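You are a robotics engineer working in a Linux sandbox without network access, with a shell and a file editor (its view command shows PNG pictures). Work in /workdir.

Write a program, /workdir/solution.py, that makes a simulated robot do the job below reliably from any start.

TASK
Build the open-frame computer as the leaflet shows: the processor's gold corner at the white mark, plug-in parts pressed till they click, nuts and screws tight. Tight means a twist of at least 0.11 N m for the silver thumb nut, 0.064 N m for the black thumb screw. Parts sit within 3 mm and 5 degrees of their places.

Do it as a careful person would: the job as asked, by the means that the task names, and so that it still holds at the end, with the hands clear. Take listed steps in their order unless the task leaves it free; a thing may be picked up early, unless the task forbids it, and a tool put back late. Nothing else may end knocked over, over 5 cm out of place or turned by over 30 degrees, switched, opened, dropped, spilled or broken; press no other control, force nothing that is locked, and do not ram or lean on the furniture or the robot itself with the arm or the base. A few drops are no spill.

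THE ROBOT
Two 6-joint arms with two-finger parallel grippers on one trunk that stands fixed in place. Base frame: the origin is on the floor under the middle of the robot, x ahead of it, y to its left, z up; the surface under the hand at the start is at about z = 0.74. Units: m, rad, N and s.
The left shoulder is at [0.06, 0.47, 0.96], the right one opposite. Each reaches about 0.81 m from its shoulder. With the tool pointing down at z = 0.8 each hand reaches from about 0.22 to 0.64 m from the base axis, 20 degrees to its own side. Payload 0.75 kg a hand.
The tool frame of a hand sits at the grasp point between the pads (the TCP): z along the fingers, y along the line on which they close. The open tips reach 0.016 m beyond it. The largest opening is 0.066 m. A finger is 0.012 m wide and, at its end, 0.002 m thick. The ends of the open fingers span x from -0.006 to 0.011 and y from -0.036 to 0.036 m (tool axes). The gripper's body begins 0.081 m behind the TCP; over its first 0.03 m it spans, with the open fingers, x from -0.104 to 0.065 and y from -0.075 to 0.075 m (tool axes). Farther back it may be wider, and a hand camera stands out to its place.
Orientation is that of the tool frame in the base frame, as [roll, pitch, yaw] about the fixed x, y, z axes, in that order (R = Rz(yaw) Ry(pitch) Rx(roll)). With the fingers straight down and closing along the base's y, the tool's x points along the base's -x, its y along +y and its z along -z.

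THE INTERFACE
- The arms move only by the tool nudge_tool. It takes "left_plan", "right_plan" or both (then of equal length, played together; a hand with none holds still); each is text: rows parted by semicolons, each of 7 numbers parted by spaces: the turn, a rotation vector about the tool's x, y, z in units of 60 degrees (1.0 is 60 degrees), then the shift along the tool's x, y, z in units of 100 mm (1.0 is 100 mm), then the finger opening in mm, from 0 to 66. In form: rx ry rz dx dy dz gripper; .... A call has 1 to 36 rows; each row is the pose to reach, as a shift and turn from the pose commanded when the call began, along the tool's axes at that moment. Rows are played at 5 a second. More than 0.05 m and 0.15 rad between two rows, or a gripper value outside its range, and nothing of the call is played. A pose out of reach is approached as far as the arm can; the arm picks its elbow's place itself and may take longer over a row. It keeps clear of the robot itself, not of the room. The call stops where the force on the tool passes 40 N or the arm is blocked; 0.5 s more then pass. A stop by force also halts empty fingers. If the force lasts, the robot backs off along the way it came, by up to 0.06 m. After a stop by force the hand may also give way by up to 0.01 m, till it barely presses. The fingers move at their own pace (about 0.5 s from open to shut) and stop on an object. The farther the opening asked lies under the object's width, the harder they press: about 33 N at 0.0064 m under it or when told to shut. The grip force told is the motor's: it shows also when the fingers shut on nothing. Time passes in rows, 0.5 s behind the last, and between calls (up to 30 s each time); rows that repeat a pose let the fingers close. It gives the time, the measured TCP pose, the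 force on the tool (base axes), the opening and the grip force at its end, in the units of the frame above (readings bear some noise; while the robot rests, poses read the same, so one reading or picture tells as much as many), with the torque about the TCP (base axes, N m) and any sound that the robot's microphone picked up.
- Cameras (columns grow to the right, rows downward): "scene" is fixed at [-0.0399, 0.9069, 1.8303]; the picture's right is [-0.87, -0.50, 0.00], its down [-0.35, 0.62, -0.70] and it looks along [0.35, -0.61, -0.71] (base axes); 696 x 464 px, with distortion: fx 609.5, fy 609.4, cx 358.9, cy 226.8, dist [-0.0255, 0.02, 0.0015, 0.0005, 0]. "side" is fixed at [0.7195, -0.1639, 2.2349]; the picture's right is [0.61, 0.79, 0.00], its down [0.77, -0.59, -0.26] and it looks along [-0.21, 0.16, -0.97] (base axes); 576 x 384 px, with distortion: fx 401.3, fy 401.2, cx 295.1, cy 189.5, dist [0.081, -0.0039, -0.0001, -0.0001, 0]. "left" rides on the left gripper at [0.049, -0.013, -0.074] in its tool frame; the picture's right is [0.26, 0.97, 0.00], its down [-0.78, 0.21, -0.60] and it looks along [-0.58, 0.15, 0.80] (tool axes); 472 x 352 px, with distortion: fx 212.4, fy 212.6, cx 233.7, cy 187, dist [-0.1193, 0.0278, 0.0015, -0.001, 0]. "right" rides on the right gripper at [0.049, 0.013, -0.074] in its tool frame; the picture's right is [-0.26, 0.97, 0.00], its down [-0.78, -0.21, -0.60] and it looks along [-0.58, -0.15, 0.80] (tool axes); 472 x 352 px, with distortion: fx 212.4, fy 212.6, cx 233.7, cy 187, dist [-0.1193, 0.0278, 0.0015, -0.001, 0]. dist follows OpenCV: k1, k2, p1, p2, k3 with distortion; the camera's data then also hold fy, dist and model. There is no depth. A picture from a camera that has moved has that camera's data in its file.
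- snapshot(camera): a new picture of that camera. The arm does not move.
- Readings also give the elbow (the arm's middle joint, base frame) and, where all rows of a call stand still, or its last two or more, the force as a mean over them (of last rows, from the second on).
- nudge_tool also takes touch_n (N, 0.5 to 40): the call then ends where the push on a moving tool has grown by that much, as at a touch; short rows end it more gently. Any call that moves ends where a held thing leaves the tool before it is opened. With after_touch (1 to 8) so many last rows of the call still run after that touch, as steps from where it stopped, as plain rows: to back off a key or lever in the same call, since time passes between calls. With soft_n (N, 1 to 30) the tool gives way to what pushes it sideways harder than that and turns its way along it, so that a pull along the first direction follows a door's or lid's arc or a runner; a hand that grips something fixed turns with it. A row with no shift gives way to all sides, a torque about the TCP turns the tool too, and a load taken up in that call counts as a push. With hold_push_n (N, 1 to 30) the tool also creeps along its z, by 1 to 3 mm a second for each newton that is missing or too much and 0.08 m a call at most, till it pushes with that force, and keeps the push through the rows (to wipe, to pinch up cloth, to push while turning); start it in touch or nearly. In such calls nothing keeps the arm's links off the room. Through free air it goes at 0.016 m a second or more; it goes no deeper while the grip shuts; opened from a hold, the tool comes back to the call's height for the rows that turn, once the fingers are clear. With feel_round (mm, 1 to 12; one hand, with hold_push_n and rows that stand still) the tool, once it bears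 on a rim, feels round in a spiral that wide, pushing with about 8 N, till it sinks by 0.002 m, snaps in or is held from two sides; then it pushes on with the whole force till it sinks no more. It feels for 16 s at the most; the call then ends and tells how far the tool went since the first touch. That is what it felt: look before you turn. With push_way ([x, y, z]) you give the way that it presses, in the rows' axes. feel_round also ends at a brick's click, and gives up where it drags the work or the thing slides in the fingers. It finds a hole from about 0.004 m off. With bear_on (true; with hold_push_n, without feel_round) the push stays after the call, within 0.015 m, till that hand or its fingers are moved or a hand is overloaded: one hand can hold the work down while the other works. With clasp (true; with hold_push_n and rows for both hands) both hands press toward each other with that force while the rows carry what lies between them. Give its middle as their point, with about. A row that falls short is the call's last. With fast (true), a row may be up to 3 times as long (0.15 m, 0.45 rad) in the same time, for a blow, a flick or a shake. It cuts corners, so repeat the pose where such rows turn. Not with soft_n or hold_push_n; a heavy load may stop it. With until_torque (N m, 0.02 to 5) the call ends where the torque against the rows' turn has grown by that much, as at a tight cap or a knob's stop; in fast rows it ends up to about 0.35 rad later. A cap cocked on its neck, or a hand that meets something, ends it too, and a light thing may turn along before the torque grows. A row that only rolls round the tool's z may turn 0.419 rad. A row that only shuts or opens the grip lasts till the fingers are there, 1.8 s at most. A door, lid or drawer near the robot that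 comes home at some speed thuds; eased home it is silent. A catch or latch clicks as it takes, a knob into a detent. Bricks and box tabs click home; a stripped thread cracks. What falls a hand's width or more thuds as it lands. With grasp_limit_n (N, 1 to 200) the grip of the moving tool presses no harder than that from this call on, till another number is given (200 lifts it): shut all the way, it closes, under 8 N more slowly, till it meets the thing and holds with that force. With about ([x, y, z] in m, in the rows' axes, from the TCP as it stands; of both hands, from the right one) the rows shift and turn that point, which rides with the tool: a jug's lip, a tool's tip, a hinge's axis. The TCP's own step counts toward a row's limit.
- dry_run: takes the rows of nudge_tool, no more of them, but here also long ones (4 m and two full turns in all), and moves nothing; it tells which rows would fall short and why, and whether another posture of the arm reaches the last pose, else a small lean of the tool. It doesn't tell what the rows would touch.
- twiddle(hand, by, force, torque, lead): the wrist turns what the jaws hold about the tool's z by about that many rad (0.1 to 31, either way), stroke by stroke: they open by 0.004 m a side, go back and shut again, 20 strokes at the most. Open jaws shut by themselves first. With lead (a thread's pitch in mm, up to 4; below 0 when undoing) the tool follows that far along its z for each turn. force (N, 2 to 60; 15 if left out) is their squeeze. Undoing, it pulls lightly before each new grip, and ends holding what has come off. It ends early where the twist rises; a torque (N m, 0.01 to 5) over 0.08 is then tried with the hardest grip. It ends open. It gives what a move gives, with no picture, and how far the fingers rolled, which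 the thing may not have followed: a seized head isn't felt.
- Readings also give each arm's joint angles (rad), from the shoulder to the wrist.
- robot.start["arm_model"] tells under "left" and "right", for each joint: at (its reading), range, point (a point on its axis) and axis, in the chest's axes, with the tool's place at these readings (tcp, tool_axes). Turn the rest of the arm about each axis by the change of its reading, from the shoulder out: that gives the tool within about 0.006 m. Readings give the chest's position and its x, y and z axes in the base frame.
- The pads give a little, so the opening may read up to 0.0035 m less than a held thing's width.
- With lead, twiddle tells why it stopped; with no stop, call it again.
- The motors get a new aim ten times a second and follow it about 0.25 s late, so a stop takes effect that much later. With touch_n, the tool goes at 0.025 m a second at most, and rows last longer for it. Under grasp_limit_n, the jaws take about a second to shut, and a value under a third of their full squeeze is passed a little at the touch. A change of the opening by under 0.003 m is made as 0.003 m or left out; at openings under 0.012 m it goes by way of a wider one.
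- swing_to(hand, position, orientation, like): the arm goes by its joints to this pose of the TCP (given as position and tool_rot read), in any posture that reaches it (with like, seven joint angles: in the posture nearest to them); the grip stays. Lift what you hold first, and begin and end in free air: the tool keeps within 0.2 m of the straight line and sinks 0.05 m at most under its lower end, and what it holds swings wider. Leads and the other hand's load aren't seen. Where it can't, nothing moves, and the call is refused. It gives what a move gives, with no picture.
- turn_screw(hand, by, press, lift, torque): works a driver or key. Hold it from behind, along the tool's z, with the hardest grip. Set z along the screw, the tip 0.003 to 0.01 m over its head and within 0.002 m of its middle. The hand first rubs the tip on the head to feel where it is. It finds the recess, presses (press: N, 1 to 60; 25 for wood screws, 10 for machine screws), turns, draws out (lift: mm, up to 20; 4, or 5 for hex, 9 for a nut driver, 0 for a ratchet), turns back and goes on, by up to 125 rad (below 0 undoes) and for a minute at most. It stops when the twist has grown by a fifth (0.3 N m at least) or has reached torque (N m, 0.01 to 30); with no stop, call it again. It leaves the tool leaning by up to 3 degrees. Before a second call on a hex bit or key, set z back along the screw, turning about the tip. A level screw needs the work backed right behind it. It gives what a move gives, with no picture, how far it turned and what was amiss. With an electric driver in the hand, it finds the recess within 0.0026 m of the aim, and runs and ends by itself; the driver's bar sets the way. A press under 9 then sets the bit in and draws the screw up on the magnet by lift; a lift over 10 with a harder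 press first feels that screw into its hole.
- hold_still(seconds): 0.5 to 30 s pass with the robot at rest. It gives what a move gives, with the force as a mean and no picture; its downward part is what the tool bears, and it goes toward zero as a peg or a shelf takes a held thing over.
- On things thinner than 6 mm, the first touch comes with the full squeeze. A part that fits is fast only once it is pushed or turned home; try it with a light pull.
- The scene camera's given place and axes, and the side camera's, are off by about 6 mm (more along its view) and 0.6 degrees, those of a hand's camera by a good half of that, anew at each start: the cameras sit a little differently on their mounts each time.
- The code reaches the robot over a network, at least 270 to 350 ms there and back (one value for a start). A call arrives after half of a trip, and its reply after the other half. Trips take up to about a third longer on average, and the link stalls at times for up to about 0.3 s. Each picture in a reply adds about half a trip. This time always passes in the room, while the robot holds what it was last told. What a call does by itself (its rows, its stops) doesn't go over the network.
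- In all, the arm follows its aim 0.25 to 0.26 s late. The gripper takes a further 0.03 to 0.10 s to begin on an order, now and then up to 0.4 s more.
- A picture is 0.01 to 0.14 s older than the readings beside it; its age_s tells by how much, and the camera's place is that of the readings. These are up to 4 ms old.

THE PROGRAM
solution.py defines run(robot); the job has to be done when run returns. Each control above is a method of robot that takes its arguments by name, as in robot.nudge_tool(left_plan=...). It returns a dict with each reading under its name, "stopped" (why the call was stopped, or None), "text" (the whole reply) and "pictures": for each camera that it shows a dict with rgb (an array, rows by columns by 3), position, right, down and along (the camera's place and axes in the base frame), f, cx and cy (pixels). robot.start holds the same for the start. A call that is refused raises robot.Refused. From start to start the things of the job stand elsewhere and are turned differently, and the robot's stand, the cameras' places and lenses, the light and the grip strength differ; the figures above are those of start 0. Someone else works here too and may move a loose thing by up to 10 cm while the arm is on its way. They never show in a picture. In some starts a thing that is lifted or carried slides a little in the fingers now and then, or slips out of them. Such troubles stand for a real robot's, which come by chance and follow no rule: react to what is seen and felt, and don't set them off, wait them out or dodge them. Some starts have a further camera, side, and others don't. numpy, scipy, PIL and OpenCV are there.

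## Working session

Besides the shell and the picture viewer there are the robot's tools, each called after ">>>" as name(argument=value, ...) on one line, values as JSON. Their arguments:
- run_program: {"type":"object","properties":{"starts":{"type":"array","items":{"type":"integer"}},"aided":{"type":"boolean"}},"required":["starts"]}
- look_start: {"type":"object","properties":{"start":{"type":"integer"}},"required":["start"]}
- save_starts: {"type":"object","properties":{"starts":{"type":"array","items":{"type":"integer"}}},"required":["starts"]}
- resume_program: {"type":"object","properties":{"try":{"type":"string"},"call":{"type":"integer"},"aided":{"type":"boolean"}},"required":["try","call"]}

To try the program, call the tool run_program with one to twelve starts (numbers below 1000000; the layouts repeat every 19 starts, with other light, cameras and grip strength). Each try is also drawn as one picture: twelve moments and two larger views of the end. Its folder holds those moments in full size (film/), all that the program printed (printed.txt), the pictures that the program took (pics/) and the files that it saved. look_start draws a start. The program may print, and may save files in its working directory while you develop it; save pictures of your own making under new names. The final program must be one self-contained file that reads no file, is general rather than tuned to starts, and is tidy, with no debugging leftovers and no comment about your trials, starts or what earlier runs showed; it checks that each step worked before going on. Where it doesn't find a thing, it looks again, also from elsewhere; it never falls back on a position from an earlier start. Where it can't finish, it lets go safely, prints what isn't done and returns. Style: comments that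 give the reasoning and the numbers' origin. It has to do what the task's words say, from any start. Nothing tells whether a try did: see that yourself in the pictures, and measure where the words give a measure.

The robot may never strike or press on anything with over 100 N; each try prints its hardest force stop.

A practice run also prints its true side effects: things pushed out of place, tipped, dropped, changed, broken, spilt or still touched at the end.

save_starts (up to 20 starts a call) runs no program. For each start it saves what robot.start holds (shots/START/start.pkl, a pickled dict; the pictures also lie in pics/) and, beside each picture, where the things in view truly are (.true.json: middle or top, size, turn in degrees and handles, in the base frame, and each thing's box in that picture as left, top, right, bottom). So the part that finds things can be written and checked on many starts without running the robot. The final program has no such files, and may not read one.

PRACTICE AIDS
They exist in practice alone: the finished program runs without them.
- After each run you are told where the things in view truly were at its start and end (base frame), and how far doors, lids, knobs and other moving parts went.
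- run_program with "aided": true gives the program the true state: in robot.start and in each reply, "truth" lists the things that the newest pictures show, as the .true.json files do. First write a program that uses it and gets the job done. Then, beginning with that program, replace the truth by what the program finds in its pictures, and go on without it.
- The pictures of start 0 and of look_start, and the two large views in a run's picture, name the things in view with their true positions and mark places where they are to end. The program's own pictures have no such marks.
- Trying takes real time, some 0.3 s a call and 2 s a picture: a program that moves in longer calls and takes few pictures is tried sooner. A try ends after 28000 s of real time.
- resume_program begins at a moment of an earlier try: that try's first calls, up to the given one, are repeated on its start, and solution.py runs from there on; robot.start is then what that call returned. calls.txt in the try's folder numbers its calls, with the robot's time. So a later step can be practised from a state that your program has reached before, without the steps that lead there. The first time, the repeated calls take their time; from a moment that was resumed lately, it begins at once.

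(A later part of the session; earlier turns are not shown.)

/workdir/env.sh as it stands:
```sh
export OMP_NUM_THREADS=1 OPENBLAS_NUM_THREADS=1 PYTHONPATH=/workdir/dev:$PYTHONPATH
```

```bash
cd /workdir; . ./env.sh; wc -l src/*; cat src/k_build.py
```

```text
   295 src/a_geom.py
    16 src/b_mat.py
   229 src/c_parts.py
   356 src/d_vision.py
    61 src/e_filter.py
   195 src/f_arm.py
   103 src/g_bench.py
   211 src/h_moves.py
   222 src/i_find.py
   282 src/i_small.py
   434 src/j_hand.py
   402 src/k_build.py
    15 src/z_run.txt
  2821 total


# ----------------------------------------------------------------------------------------------
# Building the computer.
# ----------------------------------------------------------------------------------------------

# A part's seat on its base, and two heights above the seat (mm): where the part meets the rim of
# its place, and where it has surely got in. twist is what a thread is tightened to (N m).
Step = collections.namedtuple('Step', 'name seat entry inside clicks twist base', defaults=(False, 0, 'frame'))
STEPS = [
    Step('processor', at(0, 0, 21.4), 2.6, 1.2),
    Step('socket frame', at(0, 0, 24.1), 13, 11),
    Step('nut 1', at(0, -44, 30.1), 6.6, 4.7, twist=0.115),
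    Step('nut 2', at(0, 44, 30.1), 6.6, 4.7, twist=0.115),
    Step('heat shield', at(53, 0, 21.5), 3.2, 2.4, True),
    Step('memory 1', at(5, 92.2, 19.2), 5.6, 4.2, True),
    Step('memory 2', at(5, 118.2, 19.2), 5.6, 4.2, True),
    Step('cooler', at(0, 0, 26.4), 3.7, 2.8, True),
    Step('fan', at(-35, 0, 31), 32, 29, base='cooler'),
    Step('sound card', at(153, -39.8, 18.6), 7.2, 5.6, True),
    Step('graphics card', at(90, -8, 18.6), 7.2, 5.6, True),
    Step('screw 1', at(98, -116.6, 114.6), 10, 7, twist=0.07),
    Step('screw 2', at(160.5, -116.6, 114.6), 10, 7, twist=0.07),
    Step('disk', at(115, 166.1, 9), 20.4, 18.6, True)]


def leaning_hands(point, leans):
    """Poses of the hand with its tips on a point, at every yaw and leaning every way by these angles; and the angles."""
    options = [(lean, way, yaw) for lean in leans for way in (range(0, 360, 30) if lean else [0]) for yaw in range(0, 360, 15)]
    lean, way, yaw = np.array(options, float).T
    return pose(rz(way) @ ry(180 + lean) @ rz(way - yaw), point) @ pose(p=-TIP), lean


class Builder(Handler):
    def seats(self, step):
        """The poses that count as seated, in the base's frame."""
        part = self.things[step.name].part
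        return step.seat @ (pose(rz(np.arange(0, 360, 15))) if part.round else part.likes)

    def offset(self, step):
        """How far a part is from its seat: the shift (mm, along the base's axes) and the angle (degrees)."""
        thing = self.things[step.name]
        local = inv(self.things[step.base].T) @ thing.T
        d = min((change(seat, local) for seat in self.seats(step)), key=lambda d: norm(d[3:]))
        return d[:3] / MM, (angle_between(local[:3, 2], Z) if thing.part.round else norm(d[3:])) / DEG

    def report(self, word, step):
        arm = self.things[step.name].arm
        local = inv(self.things[step.base].T) @ self.things[step.name].T
        d = min((change(seat, local) for seat in self.seats(step)), key=lambda d: norm(d[3:]))
        self.note(word, d[:3] / MM, d[3:] / DEG, *((arm.force, arm.width * 1e3) if arm else ()))

    def sits(self, step):
        """Whether a part is in its place, or as far in as it gets before it is pressed or turned."""
        shift, angle = self.offset(step)
        if step.name == 'fan':  # Between its guides it can only be at their foot, and it is hard to see against the fins.
            return norm(shift[:2]) < 6 and shift[2] < 10 and angle < 8
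        height = step.inside + 1 + bool(step.twist) / 2 if step.clicks or step.twist else min(step.inside + 0.5, 2.5)
        return norm(shift[:2]) < 3 and shift[2] < height and angle < (15 if step.twist else 6)

    def build_in(self, step, seated):
        """From here on a part moves with its base. A nut or screw stands on its thread, which is 4.4 mm long."""
        thing, base = self.things[step.name], self.things[step.base]
        local = inv(base.T) @ thing.T
        seat = min(self.seats(step), key=lambda seat: norm(change(seat, local)[3:]))
        if seated:
            self.put_on(thing, base, seat, spread(0.7, 1))
        else:
            self.put_on(thing, base, moved(seat, Z * 4.4 * MM) if step.twist else local, spread(1, 1.5))

    def look_on(self, arms, step):
        things = [self.things[name] for name in (step.base, step.name) if name != 'frame']
        if things[-1].arm:
            self.loosen_grip(things[-1], 1.5)
        fits = [self.glance(arm, *things).fits[-1] for arm in arms]
        self.note('looked', [(fit.quality, fit.weight) for fit in fits])
        return max(fit.quality for fit in fits)

    def feel_in(self, step, wanted):
        """Sets a part lightly on the rim of its place, and moves it round in growing rings until it sinks in."""
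        thing = self.things[step.name]
        self.push(thing.arm, wanted(step.entry), [0, 0, 0, 1, 2, 3], thing.T[:3, 3], 1.5)
        self.report('down', step)
        drift, n = np.zeros(3), np.arange(16)
        for k in range(4):
            shift, _ = self.offset(step)
            if k and shift[2] < step.inside + 1 and norm(shift[:2]) < 1.5:
                break
            drift -= 0.5 * self.things[step.base].T[:3, :2] @ shift[:2] * MM
            ring = (spin(2, n * 0.55 + k) @ X) * (1.2 + 0.6 * k) * MM * np.minimum(1, np.minimum(n + 1, 15 - n) / 2)[:, None]
            self.push(thing.arm, moved(wanted(shift[2] - 0.5), drift + ring), [3] * len(n), thing.T[:3, 3], 1.5)
            self.report('ring', step)

    def press(self, arm, hand, point, most, since):
        """Presses harder step by step until a catch is heard to take, then eases off. The robot stops by itself at 40 N."""
        with contextlib.suppress(Stopped):
            for force in np.arange(6, 28, 3.5):
                self.push(arm, hand, force - np.array([2, 1, 0]), point)
                self.note('press', force, (arm.hand - hand)[:3, 3] / MM, arm.force)
                if self.link.clicked(since) or norm(arm.force) > most or (arm.hand - hand)[2, 3] < -5 * MM:
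                    break
            self.push(arm, arm.hand, np.linspace(force, 1, 4)[1:], point)

    def press_home(self, step, wanted, since):
        """Presses a held part till it clicks. One that sticks on the bevel beside its slot is rocked across the slot.

        The rocking grows slowly, so that the part creeps into the slot before it can slide off the rim.
        """
        thing = self.things[step.name]
        arm, n = thing.arm, np.arange(25)
        # A torque of more than some 0.3 N m would prise the fingers apart.
        across = unit(arm.hand[:3, 1] * [1, 1, 0]) * 0.3 / max((arm.tip - thing.T[:3, 3])[2], 27 * MM)
        for k, share in enumerate((0, 0.6, 0.85, 1, 1)):
            if share:
                sway = np.sin(n * np.pi / 4) * np.linspace(share - 0.3, share, len(n))
                with contextlib.suppress(Stopped):
                    self.push(arm, wanted(self.offset(step)[0][2] - 1), np.minimum(5 + 3 * n, 10), thing.T[:3, 3], aside=across * sway[:, None])
                self.report('rocked', step)
            shift = self.offset(step)[0]
            astray = norm(shift[:2]) > 3.5
            self.press(arm, wanted(shift[2] - 3), thing.T[:3, 3], 0 if astray else 20 + 1.5 * k, since)
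            if astray or self.link.clicked(since):
                return

    def insert(self, step, seat):
        """Puts the held part into its place, presses it home if it has a catch, and lets go."""
        thing, base = self.things[step.name], self.things[step.base]
        arm, things, since = thing.arm, [base, thing][step.base == 'frame':], len(self.link.catches)
        # The fan's top ends level with the cooler's, which leaves no room for a finger. It slides down the rest of its guides by itself.
        last = 16 if step.name == 'fan' else step.inside - 1 if step.twist else 0

        def wanted(height):
            # The fan slides down along the cooler's fins, so it comes toward them from the side.
            aside = -base.T[:3, 0] * max(height - step.entry - 4, 0) * 0.7 * (step.name == 'fan')
            return self.hand_for(arm, moved(base.T @ seat, (Z * height + aside) * MM))

        self.clear_for(arm, base.T[:3, 3], (base.T @ seat)[:3, 3])
        self.go(arm, arm.joints_for(wanted(step.entry + 27)))
        arms = self.watch(arm, thing, (step.entry + 27) * MM)
        self.look_on(arms, step)
        self.report('over', step)
        # A part that is in but has not clicked is left to the fingertips only after more tries; a memory module might fall over.
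        patience = 5 if thing.kind == 'memory' else int(step.clicks)
        for attempt in range(patience + 3):
            # The memory's slots have posts at their ends that stand 10 mm above the rim.
            hover = step.entry + (13 if thing.kind == 'memory' else 7)
            self.settle(arm, lambda: wanted(hover), things, 1.0 * MM, 3.5 * MM, 4)
            self.look_on(arms[:1], step)
            self.report('hover', step)
            if norm(self.offset(step)[0][:2]) > 1.8 or self.offset(step)[1] > 2:
                self.settle(arm, lambda: wanted(hover), things, 1.0 * MM, 3.5 * MM, 3)
            self.feel_in(step, wanted)
            self.look_on(arms, step)
            self.report('seen', step)
            shift, angle = self.offset(step)
            if shift[2] > step.entry + 1 + 2 * step.clicks or norm(shift[:2]) > 3 or angle > 7:
                continue
            heights = np.r_[np.arange(shift[2], last, -2), min(last, shift[2])]
            self.push(arm, np.array([wanted(height) for height in heights]), [3 * (last < 10)] * len(heights), thing.T[:3, 3], 1.5)
            self.report('slid', step)
            if step.clicks:
                self.press_home(step, wanted, since)
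            if self.link.clicked(since):
                break
            self.look_on(arms, step)
            self.report('home?', step)
            shift = self.offset(step)[0]
            enough = step.inside + 1 + attempt / 4 if step.twist else max(last + 3, min(step.inside, 3))
            if shift[2] < enough and norm(shift[:2]) < 3 + last / 5 and attempt >= patience:
                self.push(arm, arm.hand, [2 * (last < 10), 1 * (last < 10)], thing.T[:3, 3])
                break
        else:
            self.slide(arm, wanted(step.entry + 27))
            raise Trouble(f'the {thing.kind} does not go in')
        self.release(arm)
        self.belief.loosen(self.things['frame'].estimate, pushed(0.5))
        if not self.link.clicked(since):
            thing.estimate.value = moved(thing.T, -Z * (self.offset(step)[0][2] - 2) * MM * (step.name == 'fan'))
            self.belief.loosen(thing.estimate, spread(np.array([0.7, 0.7, 0.5 + last / 4]), 1))
            self.look_on(arms, step)
            self.report('let go', step)
            if not self.sits(step):
                raise Trouble(f'the {thing.kind} does not sit in its place')
        self.build_in(step, self.link.clicked(since) or not (step.clicks or step.twist))

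    def press_top(self, step):
        """Presses a part home with the shut fingertips."""
        thing = self.things[step.name]
        hands, lean = leaning_hands(apply(thing.T, np.r_[thing.part.centre[:2], thing.part.shape.high[:, 2].max()]), (0, 10, 20, 30))
        # The tips are longest along the tool's x, so that goes across a narrow top.
        long_side = (self.things[step.base].T @ step.seat)[:3, np.argmax(np.ptp(thing.part.shape.outline, axis=0)[:2])]
        arm, k = self.best_hand(hands, (lean / 20) ** 2 + 2 * np.abs(hands[:, :3, 0] @ long_side), 4 * MM, [thing])
        local = inv(thing.T) @ hands[k]
        self.clear_for(arm, thing.T[:3, 3])
        self.go(arm, arm.joints_for(moved(thing.T @ local, Z * 35 * MM)), 35 * MM)
        self.look_on([arm], step)
        self.report('to press', step)
        if not self.sits(step):
            self.put(thing, thing.T, spread(2, 2), thing.J)
            raise Trouble(f'the {thing.kind} does not sit in its place')
        arm.opening = 3 * MM
        self.settle(arm, lambda: moved(thing.T @ local, Z * 9 * MM), [], 1.2 * MM, 4 * MM)
        since = len(self.link.catches)
        self.push(arm, thing.T @ local, [0, 0, 1, 2, 3], arm.tip)
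        self.press(arm, moved(thing.T @ local, Z * ((arm.hand - thing.T @ local)[2, 3] - 3 * MM)), arm.tip, 28, since)
        self.slide(arm, moved(arm.hand, Z * 35 * MM))
        self.belief.loosen(self.things['frame'].estimate, pushed(0.5))
        self.belief.loosen(thing.estimate, spread(np.array([0.5, 0.5, 2]), 1))

    def latch(self, step, since):
        """Presses a part till it clicks. If twice is not enough, it is taken out and put in anew."""
        thing = self.things[step.name]
        for attempt in range(6):
            if self.link.clicked(since):
                return self.build_in(step, True)
            if attempt == 2:
                self.put(thing, thing.T, spread(1, 1), thing.J)
                self.bring(step, True)
            elif attempt < 5:
                self.press_top(step)
        raise Trouble(f'the {thing.kind} does not click')

    def tighten(self, step):
        """Turns a nut or screw down by strokes of nearly a full turn of the wrist; its thread takes some six turns.

        The pads roll off a head that stands still for 0.6 rad. So a long stroke ends at the first sign
        of a twist, and the full twist is then given by slow, short strokes, each from a fresh grip.
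        """
        thing = self.things[step.name]
        width, tips = thing.part.grips[0].width, Z * (thing.part.shape.high[:, 2].max() - 8 * MM)
        wide, shut = width + 12 * MM, 0 if thing.kind == 'nut' else width - 8 * MM
        hands, lean = leaning_hands(apply(thing.T, tips), (0, 3, 6, 9, 12, 15, 18))
        arm, k = self.best_hand(hands, lean / 2, wide - 2 * MM, [thing])
        self.park(self.other(arm))
        self.approach(arm, thing, inv(thing.T) @ hands[k], wide)
        self.note('twist', arm.side, arm.hand[:3, 2], (arm.tip - apply(thing.T, tips)) * 1e3, arm.q)

        def stroke(start, angle, pace, twist, press=False):
            """Whether the twist was reached."""
            arm.hover()
            arm.roll(start - arm.q[5], wide)
            self.note('off', (apply(thing.T, tips) - arm.tip) * 1e3)
            if norm(apply(thing.T, tips) - arm.tip) > 3 * MM:
                self.settle(arm, lambda: moved(arm.hand, apply(thing.T, tips) - arm.tip), [], 1.5 * MM, 2.2 * MM)
            self.fingers_to(arm, shut, 1)
            if not -2.6 * MM < arm.width - width < 3 * MM:
                self.put(thing, thing.T, spread(2, 5), thing.J)
                raise Trouble(f'the {thing.kind} is not on its thread')
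            if press:
                self.push(arm, arm.hand, [2, 4], arm.tip)
            with contextlib.suppress(Stopped):
                arm.roll(angle, shut, pace, until_torque=twist)
            self.note('rolled', arm.q[5] - start, arm.width * 1e3, arm.reply[arm.side + '_grasp_force'], arm.reply[arm.side + '_wrist_torque'], arm.reply[arm.side + '_contact_force'])
            sunk = min((arm.q[5] - start) / (2 * np.pi) * 0.7 * MM, (thing.estimate.value - step.seat)[2, 3])
            thing.estimate.value = moved(thing.estimate.value, -Z * sunk)
            return 'torque' in str(arm.reply['stopped'])

        low, high = arm.LOW[5] + 0.05, arm.HIGH[5] - 0.05
        for count in range(13):
            stroke(low, high - low, 0.2, 0.04, count in (0, 1, 8, 9))
            start = np.clip(arm.q[5], low, high - 0.9)
            if arm.reply['stopped'] and any(stroke(start, 0.5, 0.03, step.twist) for _ in range(3)):
                # A little more, for a margin: the pads slip before they can harm the thread.
                with contextlib.suppress(Stopped):
                    arm.roll(0.15, shut, 0.03)
                self.note('tight', arm.width * 1e3, arm.reply[arm.side + '_wrist_torque'])
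                break
        else:
            self.put(thing, thing.T, spread(2, 5), thing.J)
            raise Trouble(f'the {thing.kind} does not get tight')
        arm.hover()
        self.release(arm)
        self.belief.loosen(self.things['frame'].estimate, pushed(1))
        self.build_in(step, True)

    def find_again(self, step):
        """A part that was lost sight of is mostly where it last was, or has dropped into its place."""
        thing = self.things[step.name]
        if thing.centre[2] > TABLE:
            poses, seat = [thing.T], self.things[step.base].T @ step.seat
            if norm(thing.centre - apply(seat, thing.part.centre)) < 0.06:
                poses += [moved(seat, Z * height * MM) for height in (0, step.inside)]
            if thing.name in HOLDERS and norm(thing.centre - apply(self.in_holder(thing)[0], thing.part.centre)) < 0.06:
                poses.append(self.in_holder(thing)[0])
            if thing.part.round and len(poses) == 1:
                return self.find(thing)
            thing.found, views = True, []
            for _ in range(2):
                views.append(self.look(thing.centre, min(0.115 + 1.5 * thing.part.shape.radius, 0.27), (60, 45, 75), earlier=views, skip=thing))
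            thing.found = False
            evidence = self.evidence(views)
            guesses = [self.weigh(thing, evidence, T, spread(2 + 0.03 * thing.part.shape.radius / MM, 4), lying=T is poses[0]) for T in poses]
            self.note('again', *[f'{g.merit:.2f}/{g.colour:.2f}' for g in guesses])
            for guess in sorted(guesses, key=lambda guess: -guess.merit):
                if guess.colour > 0.3 and self.adopt(thing, guess, 0.4):
                    return
        self.find(thing)

    def bring(self, step, anew=False):
        """Takes a part to its place, by way of other grips if need be. With anew it is first taken out of that place."""
        thing, base = self.things[step.name], self.things[step.base]
        lift = Z * step.inside * MM * bool(step.twist or step.name == 'fan')
        for _ in range(8):
            if not thing.arm:
                self.check_trays()
            if not thing.found:
                self.find_again(step)
            if step.name == 'processor' and not thing.arm:
                self.find_gold(thing)
            if not (thing.arm or anew) and self.sits(step):
                return self.build_in(step, not (step.clicks or step.twist))
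            leg = self.plan(thing, moved(base.T @ self.seats(step), lift))
            self.note('LEG', step.name, leg.arm.side, leg.cost, leg.last, (thing.T @ leg.grip.hand)[:3, 2], (leg.goal @ leg.grip.carried)[:3, 2],
                      leg.goal[:3, 3], leg.goal[2, :3], leg.grip.hand is leg.grip.carried, 'SHOVE' * bool(leg.grip.shove.any()))
            seat = inv(base.T) @ moved(leg.goal, -lift)
            if leg.grip.shove.any():
                self.shove(thing, leg)
                continue
            if not thing.arm:
                self.pick(thing, leg)
                if norm(change(inv(leg.grip.carried), thing.estimate.value)[3:]) > 10 * DEG:
                    continue
            if leg.last:
                return self.insert(step, seat)
            self.set_down(thing, leg)
        raise Trouble(f'the {thing.kind} could not be turned the right way up')

    def recover(self, thing):
        """After a mishap: takes the hands away from what they touch, and doubts what may have moved."""
        for arm in self.arms:
            with contextlib.suppress(Trouble):
                arm.hover()
            close = self.path_rooms(arm, arm.q[None]).min() < 12 * MM
            if arm.held and not arm.holds():
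                self.detach(arm)
            with contextlib.suppress(Trouble):
                if close and not arm.held:
                    self.release(arm)
            with contextlib.suppress(Trouble):
                if close or arm.held:
                    self.rise(arm)
        if thing.arm:
            self.find_swing(thing, inv(thing.estimate.value), np.arange(-36, 37, 6), [thing.arm])
        frame = self.things['frame']
        if norm((thing.centre - frame.centre)[:2]) < 0.25:
            self.belief.loosen(frame.estimate, pushed(2))
            with contextlib.suppress(Trouble):
                self.look(frame.centre, 0.3, (70, 55))
        thing.found = bool(thing.arm or thing.base)

    def install(self, step):
        thing, since = self.things[step.name], len(self.link.catches)
        thing.found &= not thing.part.round  # So far a nut or screw is only known roughly.
        for attempt in range(7):
            try:
                if not thing.base:
                    self.bring(step, step.clicks and attempt % 2 and not self.link.clicked(since))
                if step.name == 'processor':
                    self.find_gold(thing)
                    if not self.sits(step):
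                        self.put(thing, thing.T, spread(1, 1), thing.J)
                        raise Trouble('its gold corner is not at the mark')
                if step.twist:
                    self.tighten(step)
                if step.clicks:
                    self.latch(step, since)
                return
            except Trouble as trouble:
                print(f'{step.name}: {trouble}; trying again')
                self.note('TROUBLE', step.name, trouble)
                self.recover(thing)
        raise Trouble(f'the {thing.kind} could not be fitted')

    def check_catches(self):
        """If a catch was heard to let go, all the plug-in parts are pressed again until it has taken."""
        steps = [step for step in STEPS if step.clicks]
        for step in steps[::-1]:
            if sum(self.link.catches) < len(steps):
                with contextlib.suppress(Trouble):
                    self.press_top(step)
        if sum(self.link.catches) < len(steps):
            raise Trouble('a plug-in part has come loose again')

    def let_go(self, arm):
        """Puts what a hand holds back into its holder or on a free spot; failing that, on whatever is under it."""
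        thing = arm.held
        try:
            goals = self.spots(thing)[:20] if thing.part.stands else self.in_holder(thing)[0][None]
            self.set_down(thing, self.plan(thing, goals))
        except Trouble:
            if arm.held:
                with contextlib.suppress(Trouble):
                    arm.play(arm.ik(moved(arm.command, -Z * np.arange(1, 36)[:, None] * 8 * MM)), touch_n=8)
                self.release(arm)

    def finish(self):
        for arm in self.arms:
            with contextlib.suppress(Trouble):
                if arm.held:
                    self.let_go(arm)
            with contextlib.suppress(Trouble):
                self.park(arm)
```

```bash
cd /workdir; . ./env.sh; cat src/j_hand.py
```

```text
# ----------------------------------------------------------------------------------------------
# Choosing grips. A part that lies the wrong way up or too far off is set down once or twice on
# its way, and taken anew. One that the fingers cannot get round is first shoved into the open.
# ----------------------------------------------------------------------------------------------

Leg = collections.namedtuple('Leg', 'cost arm grip opening goal last spots')
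NOW, SHOVED, SPOT, GOAL = range(4)  # the stages on a part's way
BACK = 45 * MM  # a hand comes and leaves along its fingers by this much


def backed(hand, distance):
    return hand @ pose(p=-Z * distance)


class Planner(Surveyor):
    SET_DOWN = 3.0  # the price of one more grip; leaning the hand by 40 degrees costs 1

    @staticmethod
    def reach_costs(arm, hands):
        """A price for each pose of the hand, by reach alone. A level hand is clumsier than one that points down."""
        costs = np.full(hands.shape[:-2], np.inf)
        lowest = (hands[..., 2, :3] @ np.vstack([BODY.outline, TIP]).T).min(-1) + hands[..., 2, 3]
        able = (lowest > TABLE - MM) & (np.linalg.norm(apply(hands, -Z * arm.HAND) - arm.shoulder, axis=-1) < 0.62)
        hands = hands[able]
        costs[able] = (sum(effort(arm.joints_for(h)) for h in (hands, backed(hands, BACK), moved(hands, Z * BACK))) / 3
                       + 2 * np.maximum(hands[:, 2, 2] + 0.5, 0))
        return costs

    def grip_room(self, arm, hand, width, obstacles, margins, own=None):
        """The widest of some openings that fits at a grip, and the room that it leaves. own is the part to be taken.

        Whatever else a narrower opening would touch is in the way as well: the fingers would shut on it.
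        """
        q, rooms, shutting = arm.joints_for(np.array([backed(hand, d) for d in (0, 8 * MM, 20 * MM, BACK)])), [], np.inf
        for opening in np.minimum(width + 2 * MM * np.array(margins), arm.OPEN):
            room = self.hand_rooms(arm, q, opening, obstacles).min(0)
            shutting = min(shutting, room[0])
            rooms.append((min(shutting, *room, *(self.hand_rooms(arm, q, opening, [own]).min(0) if own else ())), opening))
        return max(rooms[bool(own):], key=lambda r: min(r[0], 3 * MM) + 0.1 * r[1])

    def spots(self, thing, count=500):
        """Random poses in which a part can stand on a bare, flat piece of the table or of a tray."""
        part, heights = thing.part, self.heights(thing)
        window = np.ones((7, 7), np.uint8)
        high = cv2.dilate(np.maximum(heights, self.clutter), window)
        low = cv2.erode(heights, window)
        turns = np.array([aligning(up, Z) for up in part.stands])
        R = rz(RANDOM.uniform(0, 360, 12 * count)) @ turns[RANDOM.integers(len(turns), size=12 * count)]
        xy = RANDOM.uniform((0.24, -0.56), (0.68, 0.56), (len(R), 2))
        poses = resting(part.shape, R, xy, 0)
        under = MAP.cells(apply(poses, part.cloud[::max(1, len(part.cloud) // 120)]))
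        top, bottom = high[under].max(1), low[under].min(1)
        flat = (top - bottom < 1.5 * MM) & (top < 8 * MM)
        if self.things['leaflet'].found:  # A sheet of paper falls over at a touch.
            x, y, _ = apply(inv(self.things['leaflet'].T), poses[:, :3, 3]).T
            flat &= (x < -0.1) | (np.abs(y) > 0.32)
        return moved(poses[flat], top[flat, None] * Z)[:count]

    def shoves(self, thing, count=1000):
        """Ways to shove a part that lies low, and random poses to which they can slide it.

        A nut or screw is caged under the fingertips, 9 mm apart. On anything heavier they would slip, so they push on its side.
        """
        shape, T, centre = thing.part.shape, thing.T, thing.centre
        points, heights, up = apply(T, thing.part.cloud), self.heights(thing), T[2, :3]
        if thing.arm or np.ptp(points[:, 2]) > 55 * MM:
            return (), ()
        lengths, grips = RANDOM.uniform(15 * MM, 50 * MM + shape.radius, count), []
        if thing.part.round:
            leans = pose(rz(np.array([0, -25, 25]))[:, None] @ ry(np.array([0, -12, 12]))).reshape(-1, 4, 4)
            top = pose(aligning(X, T[:3, 1] * [1, 1, 0]), np.r_[centre[:2], points[:, 2].max() - MM])
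            grips = [grip._replace(shove=-up) for grip in repeated(pinch((0, 0, 0), X, 9, swing=30, beyond=0, price=1), inv(T) @ top @ leans)]
            ways, angles = rz(RANDOM.uniform(0, 360, count)) @ X, np.zeros(count)
        else:
            sides = [unit(way - up * (way @ up)) for way in (X, Y, Z, -X, -Y, -Z) if abs(way @ up) < 0.7]
            for side in sides:
                across, local = np.cross(up, side), thing.part.cloud - thing.part.centre
                # The fingers, which taper, touch the upper edge when their middle is 11 mm off it.
                middle = local[np.abs(local @ across) < 35 * MM]
                point = thing.part.centre + side * ((middle @ side).min() - 11 * MM) + up * (middle @ up).max()
                grips += [grip._replace(shove=side) for grip in pinch(
                    point / MM, across, min(np.ptp(local @ across) / 2 / MM, 60), -up, 30, 0.45 * np.ptp(local @ up) / MM, 1)]
            ways = (rz(RANDOM.uniform(-10, 10, count)) @ T[:3, :3] @ RANDOM.choice(sides, count)[..., None])[..., 0] * [1, 1, 0]
            angles = RANDOM.uniform(-0.15, 0.15, count) * lengths / MM
        shares = np.linspace(0, 1, 9)[:, None]
        paths = pose(rz(shares * angles), centre + (shares * lengths)[..., None] * ways) @ moved(T, -centre)
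        # In its way are the rims of all that is higher than its ground. The taller a thing, the more room it is given.
        rims = (heights > cv2.erode(heights, np.ones((3, 3)))) & (heights > np.percentile(heights[MAP.cells(points)], 85) + MM)
        walls = np.c_[MAP.LOW + np.argwhere(rims) * MAP.STEP, np.minimum(TABLE + heights[rims], centre[2])]
        near = np.linalg.norm(walls - centre, axis=1) < 2 * shape.radius + 70 * MM
        rooms = np.array([(shape.gap(apply(inv(poses), walls[near])) - 0.08 * heights[rims][near]).min(1, initial=15 * MM) for poses in paths])
        free = np.nonzero(rooms.min(0) > np.minimum(rooms[0], MM) - 1.5 * MM)[0]
        if thing.part.round:  # Of the many places for so small a part, those in the open and away from the robot's beam are best.
            free = free[np.argsort(-np.minimum(rooms[-1], (apply(paths[-1], thing.part.centre)[:, 0] - 0.21) / 2)[free])[:20]]
        return grips, paths[-1, free[:80]]

    def leg_costs(self, thing, ways, poses, stages):
        """What it costs to take a part in each of these poses, and to leave it there, in each of these ways; room aside."""
        take, give = (np.hstack([self.reach_costs(arm, poses[:, None] @ np.array([grip[side] for _, grip in group]))
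                                 for arm, group in itertools.groupby(ways, lambda way: way[0])]) for side in (0, 1))
        take += [grip.price for _, grip in ways]
        for tried in thing.tried:  # It is still there, so that grip has failed, and those like it may too.
            off = inv(tried) @ thing.T @ np.array([grip.hand for _, grip in ways])
            take[0] += 3 * np.exp(-(off[:, :3, 3] ** 2).sum(1) / (10 * MM) ** 2 - (2 - np.abs(off[:, 1, 1]) - off[:, 2, 2]) / 0.04)
        shifts = apply(poses, thing.part.centre) - thing.centre
        distances = np.linalg.norm(shifts, axis=1)
        give += np.choose(stages, [np.inf, self.SET_DOWN + 10 * distances, self.SET_DOWN + distances, 0])[:, None]
        shoves = np.array([thing.T[:3, :3] @ grip.shove for _, grip in ways])
        take[1:, shoves.any(1)] = give[(stages == SHOVED)[:, None] != shoves.any(1)] = np.inf
        give[shoves.any(1) & (shoves[:, 2] > -0.5) & (shifts @ shoves.T < 0.8 * distances[:, None])] = np.inf
        if thing.arm:
            take[0], take[1:, -1], take[0, -1] = np.inf, np.inf, 0
        return np.array([take, give], np.float32)

    def chain(self, thing, goals, spots=(), shoves=(), shoved=()):
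        """The first leg of the cheapest way to one of the goals, if need be by way of some of the shoved poses or the spots."""
        poses = np.array([thing.T, *shoved, *spots, *goals])
        stages = np.repeat([NOW, SHOVED, SPOT, GOAL], [1, len(shoved), len(spots), len(goals)])
        ways = [(arm, grip) for arm in self.arms for grip in (*thing.part.grips, *shoves)]
        if thing.arm:
            ways.append((thing.arm, Grip(*[inv(thing.estimate.value)] * 2, thing.arm.width, 0)))
        costs, openings = self.leg_costs(thing, ways, poses, stages), {}
        obstacles = self.obstacles(thing.arm or self.arms[0], [thing], other=False)

        # Room is costly to test, so it is only tested along the chain that looks best, until one has passed.
        # Till then its price is guessed: low at first, and higher with each like test that has failed.
        guessed, untested = np.zeros_like(costs), np.ones(costs.shape, bool)
        guessed[0, 1:], untested[0, 0] = 1.1, not thing.arm
        for _ in range(2500):
            take, give = costs + guessed * untested
            left = np.where(stages == GOAL, np.float32(0), np.inf)
            for _ in range(3 * (len(poses) > len(goals) + 1)):
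                left = np.minimum(left, (take + (give + left[:, None]).min(0)).min(1))
            onward = (give + left[:, None]).min(0)
            cost, stops, p = (take[0] + onward).min(), [], 0
            if cost == np.inf:
                break
            while stages[p] != GOAL:
                k = np.argmin(take[p] + onward)
                stops += [(0, p, k), (1, p := np.argmin(give[:, k] + left), k)]
            if not any(untested[stop] for stop in stops):
                _, p, k = stops[1]
                return Leg(cost, *ways[k], openings.get((0, k)), poses[p], stages[p] == GOAL,
                           [poses[p] for _, p, _ in stops[::2] if stages[p] == SPOT])
            for giving, p, k in sorted(filter(untested.item, stops), key=lambda stop: (stages[stop[1]] in (SHOVED, SPOT), stop[0])):
                arm, grip = ways[k]
                hand = poses[p] @ grip[giving]
                if grip.shove.any():
                    room, _ = self.grip_room(arm, poses[p] @ moved(grip.hand, -grip.shove * 3 * MM), grip.width, obstacles, [0])
                elif giving:
                    room = min(self.grip_room(arm, hand, grip.width, obstacles, [margin])[0] for margin in (0, 4))
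                else:
                    room, openings[p, k] = self.grip_room(arm, hand, grip.width, obstacles, (0, 3, 5, 7, 10), (thing.part.shape, poses[p]))
                # If nothing else will do, a finger may brush along a wall: the soft joints give way by that much.
                costs[giving, p, k] += 3 * np.exp(-room / (1.7 * MM)) + 4 * (room < 0) if room > -2.6 * MM else np.inf
                untested[giving, p, k] = False
                if room < MM:
                    guessed[giving, stages == stages[p], k] += 1 if stages[p] == SHOVED else 0.3
                    guessed[giving, p] += 0.1 * (stages[p] in (SHOVED, SPOT))
                    break
        return Leg(np.inf, *[None] * 5, [])

    def plan(self, thing, goals):
        """The first leg for a part. A long way is mostly shortened by more draws of spots, the best so far being kept."""
        if thing.part.round and not thing.arm:  # Its grips are given for a pose in which its own y is level.
            x, y, z = thing.T[:3, 2]
            yaw = np.arctan2(y, x) if z > -0.99 else RANDOM.uniform(0, 2 * np.pi)
            thing.estimate.value = pose(spin(2, yaw) @ spin(1, np.arccos(np.clip(z, -1, 1))), thing.T[:3, 3])
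        leg = self.chain(thing, goals)
        for enough in (self.SET_DOWN + 2, 14, 18, 22):
            if leg.cost > enough:
                spots = [*self.spots(thing), *thing.spots] if thing.part.stands else []
                leg = min(leg, self.chain(thing, goals, spots, *self.shoves(thing)), key=lambda leg: leg.cost)
                thing.spots = leg.spots
        if not leg.arm:
            raise Trouble(f'no way to take the {thing.kind} to its place')
        return leg

    def best_hand(self, hands, prices, width, skip=()):
        """The arm that is best placed for one of these poses of the hand, and which one."""
        obstacles = self.obstacles(self.arms[0], skip, other=False)
        costs = np.array([self.reach_costs(arm, hands) + prices + 0.05 * travel(arm.q, arm.joints_for(hands)) for arm in self.arms])
        for a, k in zip(*np.unravel_index(np.argsort(costs, axis=None)[:np.isfinite(costs).sum()], costs.shape)):
            if self.grip_room(self.arms[a], hands[k], width, obstacles, [0])[0] > 0:
                return self.arms[a], k
        raise Trouble('no hand can reach there')


# ----------------------------------------------------------------------------------------------
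# Taking a part, and setting it down.
# ----------------------------------------------------------------------------------------------

class Handler(Planner):
    def settle(self, arm, wanted, things, sideways, upward, tries=5):
        """Brings the hand to the pose wanted(), which gets better known with each look at these things.

        Each wobble leaves the joints a little elsewhere, by some 0.5 mm sideways and 2 mm in height.
        """
        seen, slack = None, 3.5
        for attempt in range(tries):
            self.slide(arm, wanted(), 7 * MM, wobble=1.6)
            off = change(arm.hand, wanted())
            # After a wobble in free air the upward force reads under 5 N.
            if norm(off[:2]) > 14 * MM or abs(off[2]) > 30 * MM or arm.force[2] > 9:
                self.note('blocked', off[:3] / MM, arm.force)
                arm.hover()
                slack = 2
                break
            arm.resync(0.8 / (attempt + 1))
            if seen is None or norm(arm.hand[:3, 3] - seen) > 4 * MM:
                view, seen = self.glance(arm, *things), arm.hand[:3, 3]
                self.note('fits', [(fit.quality, fit.weight) for fit in view.fits])
            off = change(arm.hand, wanted())
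            self.note('settle', off[:3] / MM, off[3:] / DEG)
            if max((norm(off[:2]) + 0.02 * norm(off[3:])) / sideways, abs(off[2]) / upward) < 1 + 0.15 * attempt:
                return
        if norm(off[:2]) > slack * max(1.5 * MM, sideways) or abs(off[2]) > slack * max(2 * MM, upward):
            raise Trouble('something is in the way of the hand')

    def push(self, arm, hand, forces, point, wobble=1.2, aside=0):
        """Aims at a pose and leans beyond it, so that the soft joints give these forces (one a row) down and aside through a point."""
        forces = aside - Z * np.array(forces, float)[:, None]
        q = np.broadcast_to(arm.joints_for(hand), (len(forces), 6))
        wrenches = np.c_[forces, np.cross(point - arm.hand[:3, 3], forces)]
        rows = q - arm.sag(q[-1]) + wrenches @ arm.jacobian(q[-1]) * arm.GIVE
        arm.play(arm.wobbling(rows, wobble, 4))

    def fingers_to(self, arm, opening, rows=2):
        arm.play([arm.ik(arm.command)] * rows, opening)

    def approach(self, arm, thing, grip, opening):
        """Puts the open fingers round a thing, guided by the hand's own camera."""
        self.clear_for(arm, thing.T[:3, 3])
        # For a deep grip the hand first goes to a place farther back, where it is clear of the thing.
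        extra = np.arange(4) * 10 * MM
        q = arm.joints_for(np.array([backed(thing.T @ grip, BACK + distance) for distance in extra]))
        rooms = self.hand_rooms(arm, q, arm.OPEN, self.obstacles(arm)).min(0, initial=15 * MM)
        self.go(arm, q[np.argmin(np.minimum(effort(q), 9) + extra / (40 * MM) - rooms / (5 * MM))], arm.OPEN)
        view, loose = self.glance(arm), [thing] * (not thing.base)
        if loose:
            self.confirm(thing, view)
        arm.opening = opening
        thing.tried.append(thing.T @ grip)
        depth = TIP[2] - apply(inv(grip), thing.part.cloud)[:, 2].clip(-0.01).min()
        self.settle(arm, lambda: backed(thing.T @ grip, depth + 5 * MM), loose, 2.5 * MM, 5 * MM, 2)
        self.settle(arm, lambda: thing.T @ grip, loose, 1.2 * MM, max(0.8 * MM, depth / 6), 7)

    def pick(self, thing, leg):
        arm, grip = leg.arm, leg.grip
        self.approach(arm, thing, grip.hand, leg.opening)
        if thing.kind == 'processor':
            self.feel_for_lid(arm, grip.width, leg.opening)
        self.fingers_to(arm, max(grip.width - 12 * MM, 0), 4)
        self.note('shut', arm.width * 1e3, grip.width * 1e3)
        self.check_grip(arm, grip.width)
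        arm.grasp, arm.slips = arm.width, self.link.slips
        self.attach(thing, arm, grip.hand)
        if grip.carried is grip.hand:
            self.slide(arm, moved(arm.hand, Z * self.lift(thing)), 10 * MM)
            self.loosen_grip(thing)
            self.glance(arm, thing)
        else:
            self.hoist(thing, grip)
        self.note('lifted', arm.width * 1e3, change(inv(grip.carried), thing.estimate.value) / np.repeat([MM, DEG], 3))

    def shove(self, thing, leg):
        """Slides a part along. The fingers come to 6 mm from it, and then bear on it with 4 N from above or 2 N from the side."""
        arm, grip, shove = leg.arm, leg.grip.hand, thing.T[:3, :3] @ leg.grip.shove
        self.approach(arm, thing, moved(grip, -leg.grip.shove * 6 * MM), leg.grip.width)
        start, force = thing.T @ grip, -4 * shove[2]
        self.push(arm, start, np.r_[0, np.linspace(0, force, 5)], arm.tip)
        step = change(start, leg.goal @ grip)
        shares = np.linspace(0, 1, 6 + int(norm(step[:3]) / (5 * MM) + norm(step[3:]) / 0.05))[:, None]
        before, local = arm.hand, inv(arm.hand) @ thing.T
        self.note('shove', (arm.hand - start)[:3, 3] / MM, arm.force, step[:3] / MM, step[5] / DEG)
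        self.push(arm, changed(start, shares * step), [force] * len(shares), apply(leg.goal @ grip, TIP), aside=unit(step[:3]) * 2)
        self.note('shoved', change(before, arm.hand)[:3] / MM, change(before, arm.hand)[5] / DEG, arm.force)
        self.put(thing, arm.hand @ local, spread(5, 5), thing.J)
        self.slide(arm, moved(arm.hand, -shove * 8 * MM))
        self.rise(arm)
        thing.found = thing.part.round and self.inspect(thing, thing.centre)

    def feel_for_lid(self, arm, width, wide):
        """The processor's thin board slips out of the pads, and its lid is only 3 mm high.

        The opening tells which of the two the fingers have met. Once they are at the lid, their tips are stood on the board.
        """
        for _ in range(5):
            self.fingers_to(arm, width - 12 * MM, 4)
            self.note('lid?', arm.width * 1e3, arm.tip * 1e3)
            if -5 * MM < arm.width - width < 0:
                self.fingers_to(arm, width + 3 * MM)
                return self.push(arm, arm.hand, [1, 2], arm.tip, 1.0)
            hand = moved(arm.hand, Z * (1.6 if arm.width > width else -2.4) * MM)
            self.fingers_to(arm, wide)
            self.settle(arm, lambda: hand, [], 1.5 * MM, 0.6 * MM, 4)

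    @staticmethod
    def check_grip(arm, width):
        """The pads give, so the opening reads 1 to 3.5 mm less than what they hold. A tab that lies aslant between them reads more."""
        if not -min(5.5 * MM, 2.3 * MM + width / 6) < arm.width - width < (7.5 if width < 2 * MM else 3.5) * MM:
            raise Trouble('the fingers do not hold the part')

    def lift(self, thing):
        """How far a thing has to rise to be free of what is round it."""
        heights = np.arange(20, 65, 5) * MM
        points = apply(moved(thing.T, heights[:, None] * Z), thing.part.cloud)
        return heights[np.argmax(self.rooms(points, 0, self.obstacles(thing.arm, other=False)).min(0, initial=12 * MM))]

    def hoist(self, thing, grip):
        """Draws one end of a part straight up till it dangles, with the fingers pointing down as far as they can."""
        arm = thing.arm
        length = np.ptp(thing.part.shape.outline @ grip.carried[:3, 2])
        self.slide(arm, moved(arm.hand, Z * 25 * MM), 10 * MM)
        tip, upright = np.r_[arm.tip[:2], TABLE + length + 45 * MM], turn_of(aligning(arm.hand[:3, 2], -Z))
        share, shift = (a.ravel() for a in np.meshgrid(np.linspace(0, 1, 9), np.arange(0, 0.25, 0.01)))
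        inward = unit((arm.shoulder - tip) * [1, 1, 0]) * shift[:, None]
        q = arm.joints_for(pose(turn(share[:, None] * upright) @ arm.hand[:3, :3], tip + inward) @ pose(p=-TIP))
        path = self.through([arm.q, q[np.argmin(effort(q) - 3 * share + shift / 0.08 + 0.3 * travel(arm.q, q))]])
        self.follow(arm, path, 14 * MM)
        self.find_swing(thing, grip.carried, np.arange(-90, 91, 12), [arm])

    def find_swing(self, thing, grip, angles, arms):
        """Finds how far a thing has swung about the line between the pads, as seen by the cameras of these arms."""
        arm = thing.arm
        views = [self.glance(each) for each in arms]
        self.detach(arm)
        thing.found = False
        evidence = self.evidence(views)
        poses = np.array([turned(arm.hand @ inv(grip), arm.hand[:3, 1] * angle * DEG, apply(arm.hand, TIP * 0.7)) for angle in angles])
        scores = sum(e.score(thing.part.shape, poses)[0] * norm(e.T[:3, 3] - thing.centre) ** 2 for e in evidence)
        guesses = []
        for T in poses[np.argsort(-scores)[:6]]:
            about = lever(T[:3, 3] - arm.tip) @ both(arm.hand[:3, :3])
            guesses.append(self.weigh(thing, evidence, T, about @ spread(np.array([3, 1, 3]), np.array([2, 8, 2])) @ about.T,
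                                      lever(T[:3, 3] - arm.hand[:3, 3]) @ arm.errors(arm.q), lying=False))
        self.note('swing', *[f'{g.merit:.2f}@{change(arm.hand @ inv(grip), g.T)[3:] @ arm.hand[:3, 1] / DEG:.0f}' for g in guesses])
        self.adopt(thing, max(guesses, key=lambda guess: guess.merit), -np.inf)
        self.attach(thing, arm, grip)

    def watch(self, arm, thing, down):
        """Sends the other hand to look on from the side: a hand's own camera hardly sees a flat part swing between the pads."""
        other, points = self.other(arm), apply(thing.T, thing.part.cloud[::5])
        points = points[points[:, 2] < np.median(points[:, 2])]

        def price(cameras):
            return 2 * (1 - np.abs(cameras[:, :3, 2] @ arm.hand[:3, 1]))

        for distance in np.array([0, 0.05, 0.12, 0.22, 0.35]) + 0.15 + thing.part.shape.radius:
            with contextlib.suppress(Trouble):
                elevations = (40, 30, 50) if distance < 0.33 else (30, 20, 40)
                self.go(other, self.viewpoint(other, points.mean(0) - Z * down / 2, distance, elevations, points, price, thing,
                                              [(BODY, moved(arm.hand, -Z * down))]), other.OPEN)
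                return [other, arm]
        return [arm]

    def attach(self, thing, arm, grip):
        """From here on the thing rides with the hand. Shutting has turned its faces to the pads and centred it."""
        hand, T = arm.hand, thing.T
        J = both(hand[:3, :3].T) @ (thing.J - lever(T[:3, 3] - hand[:3, 3]) @ arm.errors(arm.q))
        local = inv(hand) @ T
        face = (local @ grip)[:3, 1]
        local = turned(local, turn_of(aligning(face, Y)), np.zeros(3))
        local = moved(local, -Y * (local @ grip)[1, 3])
        about = lever(local[:3, 3])
        keep = about @ np.diag([1, 0, 1, 0, 1, 0]) @ np.linalg.inv(about)
        self.belief.redefine(thing.estimate, local, keep @ J, about @ spread(np.array([1, 0.8, 1]), np.array([1.2, 3, 1.2])) @ about.T)
        thing.base, thing.arm, arm.held = None, arm, thing

    def loosen_grip(self, thing, size=1.0):
        """A thing may have slid between the pads, or swung about them."""
        about = lever(thing.estimate.value[:3, 3] - TIP / 2)
        self.belief.loosen(thing.estimate, about @ spread(np.array([1, 0.1, 1]) * size, np.array([0.2, 3, 0.2]) * size) @ about.T)

    def detach(self, arm):
        thing = arm.held
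        self.put(thing, thing.T, spread(1.5, 2), thing.J)
        thing.arm = arm.held = None

    def hand_for(self, arm, T):
        """The hand's pose that puts what it holds at T."""
        return T @ inv(arm.held.estimate.value)

    def release(self, arm):
        """Opens by 4 mm a side, if the fingers are on something, and backs off."""
        if arm.held or arm.opening < arm.width - MM:
            self.fingers_to(arm, min(arm.width + 9 * MM, arm.OPEN))
        if arm.held:
            self.detach(arm)
        if arm.leeway(arm.joints_for(backed(arm.hand, BACK))) > -0.1:
            self.slide(arm, backed(arm.hand, BACK))
        else:
            self.rise(arm)

    def set_down(self, thing, leg):
        """Stands the held part on a spot. One that is held off its centre of mass swings, so the other hand looks on."""
        arm, up = thing.arm, leg.goal[2, :3]
        self.clear_for(arm, leg.goal[:3, 3])
        self.go(arm, arm.joints_for(self.hand_for(arm, moved(leg.goal, Z * 30 * MM))))
        heavy = thing.part.mass > 0.05
        arms = self.watch(arm, thing, 30 * MM) if heavy else [arm]

        def look():
            if heavy:
                self.find_swing(thing, inv(thing.estimate.value), np.arange(-36, 37, 6), arms)
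            else:
                self.loosen_grip(thing, 2)
                self.glance(arm, thing)
            self.note('tilt', angle_between(thing.T[:3, :3] @ up, Z) / DEG, (thing.T - leg.goal)[:3, 3] * 1e3)
            return angle_between(thing.T[:3, :3] @ up, Z)

        look()
        for _ in range(3):
            self.settle(arm, lambda: self.hand_for(arm, moved(leg.goal, Z * 9 * MM)), [], 4 * MM, 5 * MM, 3)
            if look() < 4 * DEG or not heavy:
                break
        self.push(arm, self.hand_for(arm, leg.goal), [0, 0, 1, 2, 3], thing.centre)
        for _ in range(3):
            if not heavy or look() < 3.5 * DEG:
                break
            # Standing on one edge, it is turned upright about its foot.
            foot = np.r_[(thing.centre - thing.T[:3, :3] @ up * (thing.centre[2] - TABLE))[:2], TABLE]
            upright = turned(arm.hand, turn_of(aligning(thing.T[:3, :3] @ up, Z)), foot)
            self.push(arm, changed(arm.hand, np.linspace(0, 1, 6)[:, None] * change(arm.hand, upright)), [3] * 6, thing.centre)
        self.push(arm, arm.hand, [1.5], thing.centre)
        self.release(arm)
        self.belief.loosen(thing.estimate, spread(3, 4))
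        if thing.part.round:
            self.inspect(thing, thing.centre)
        else:
            with contextlib.suppress(Trouble):
                self.confirm(thing, self.glance(arm))
```

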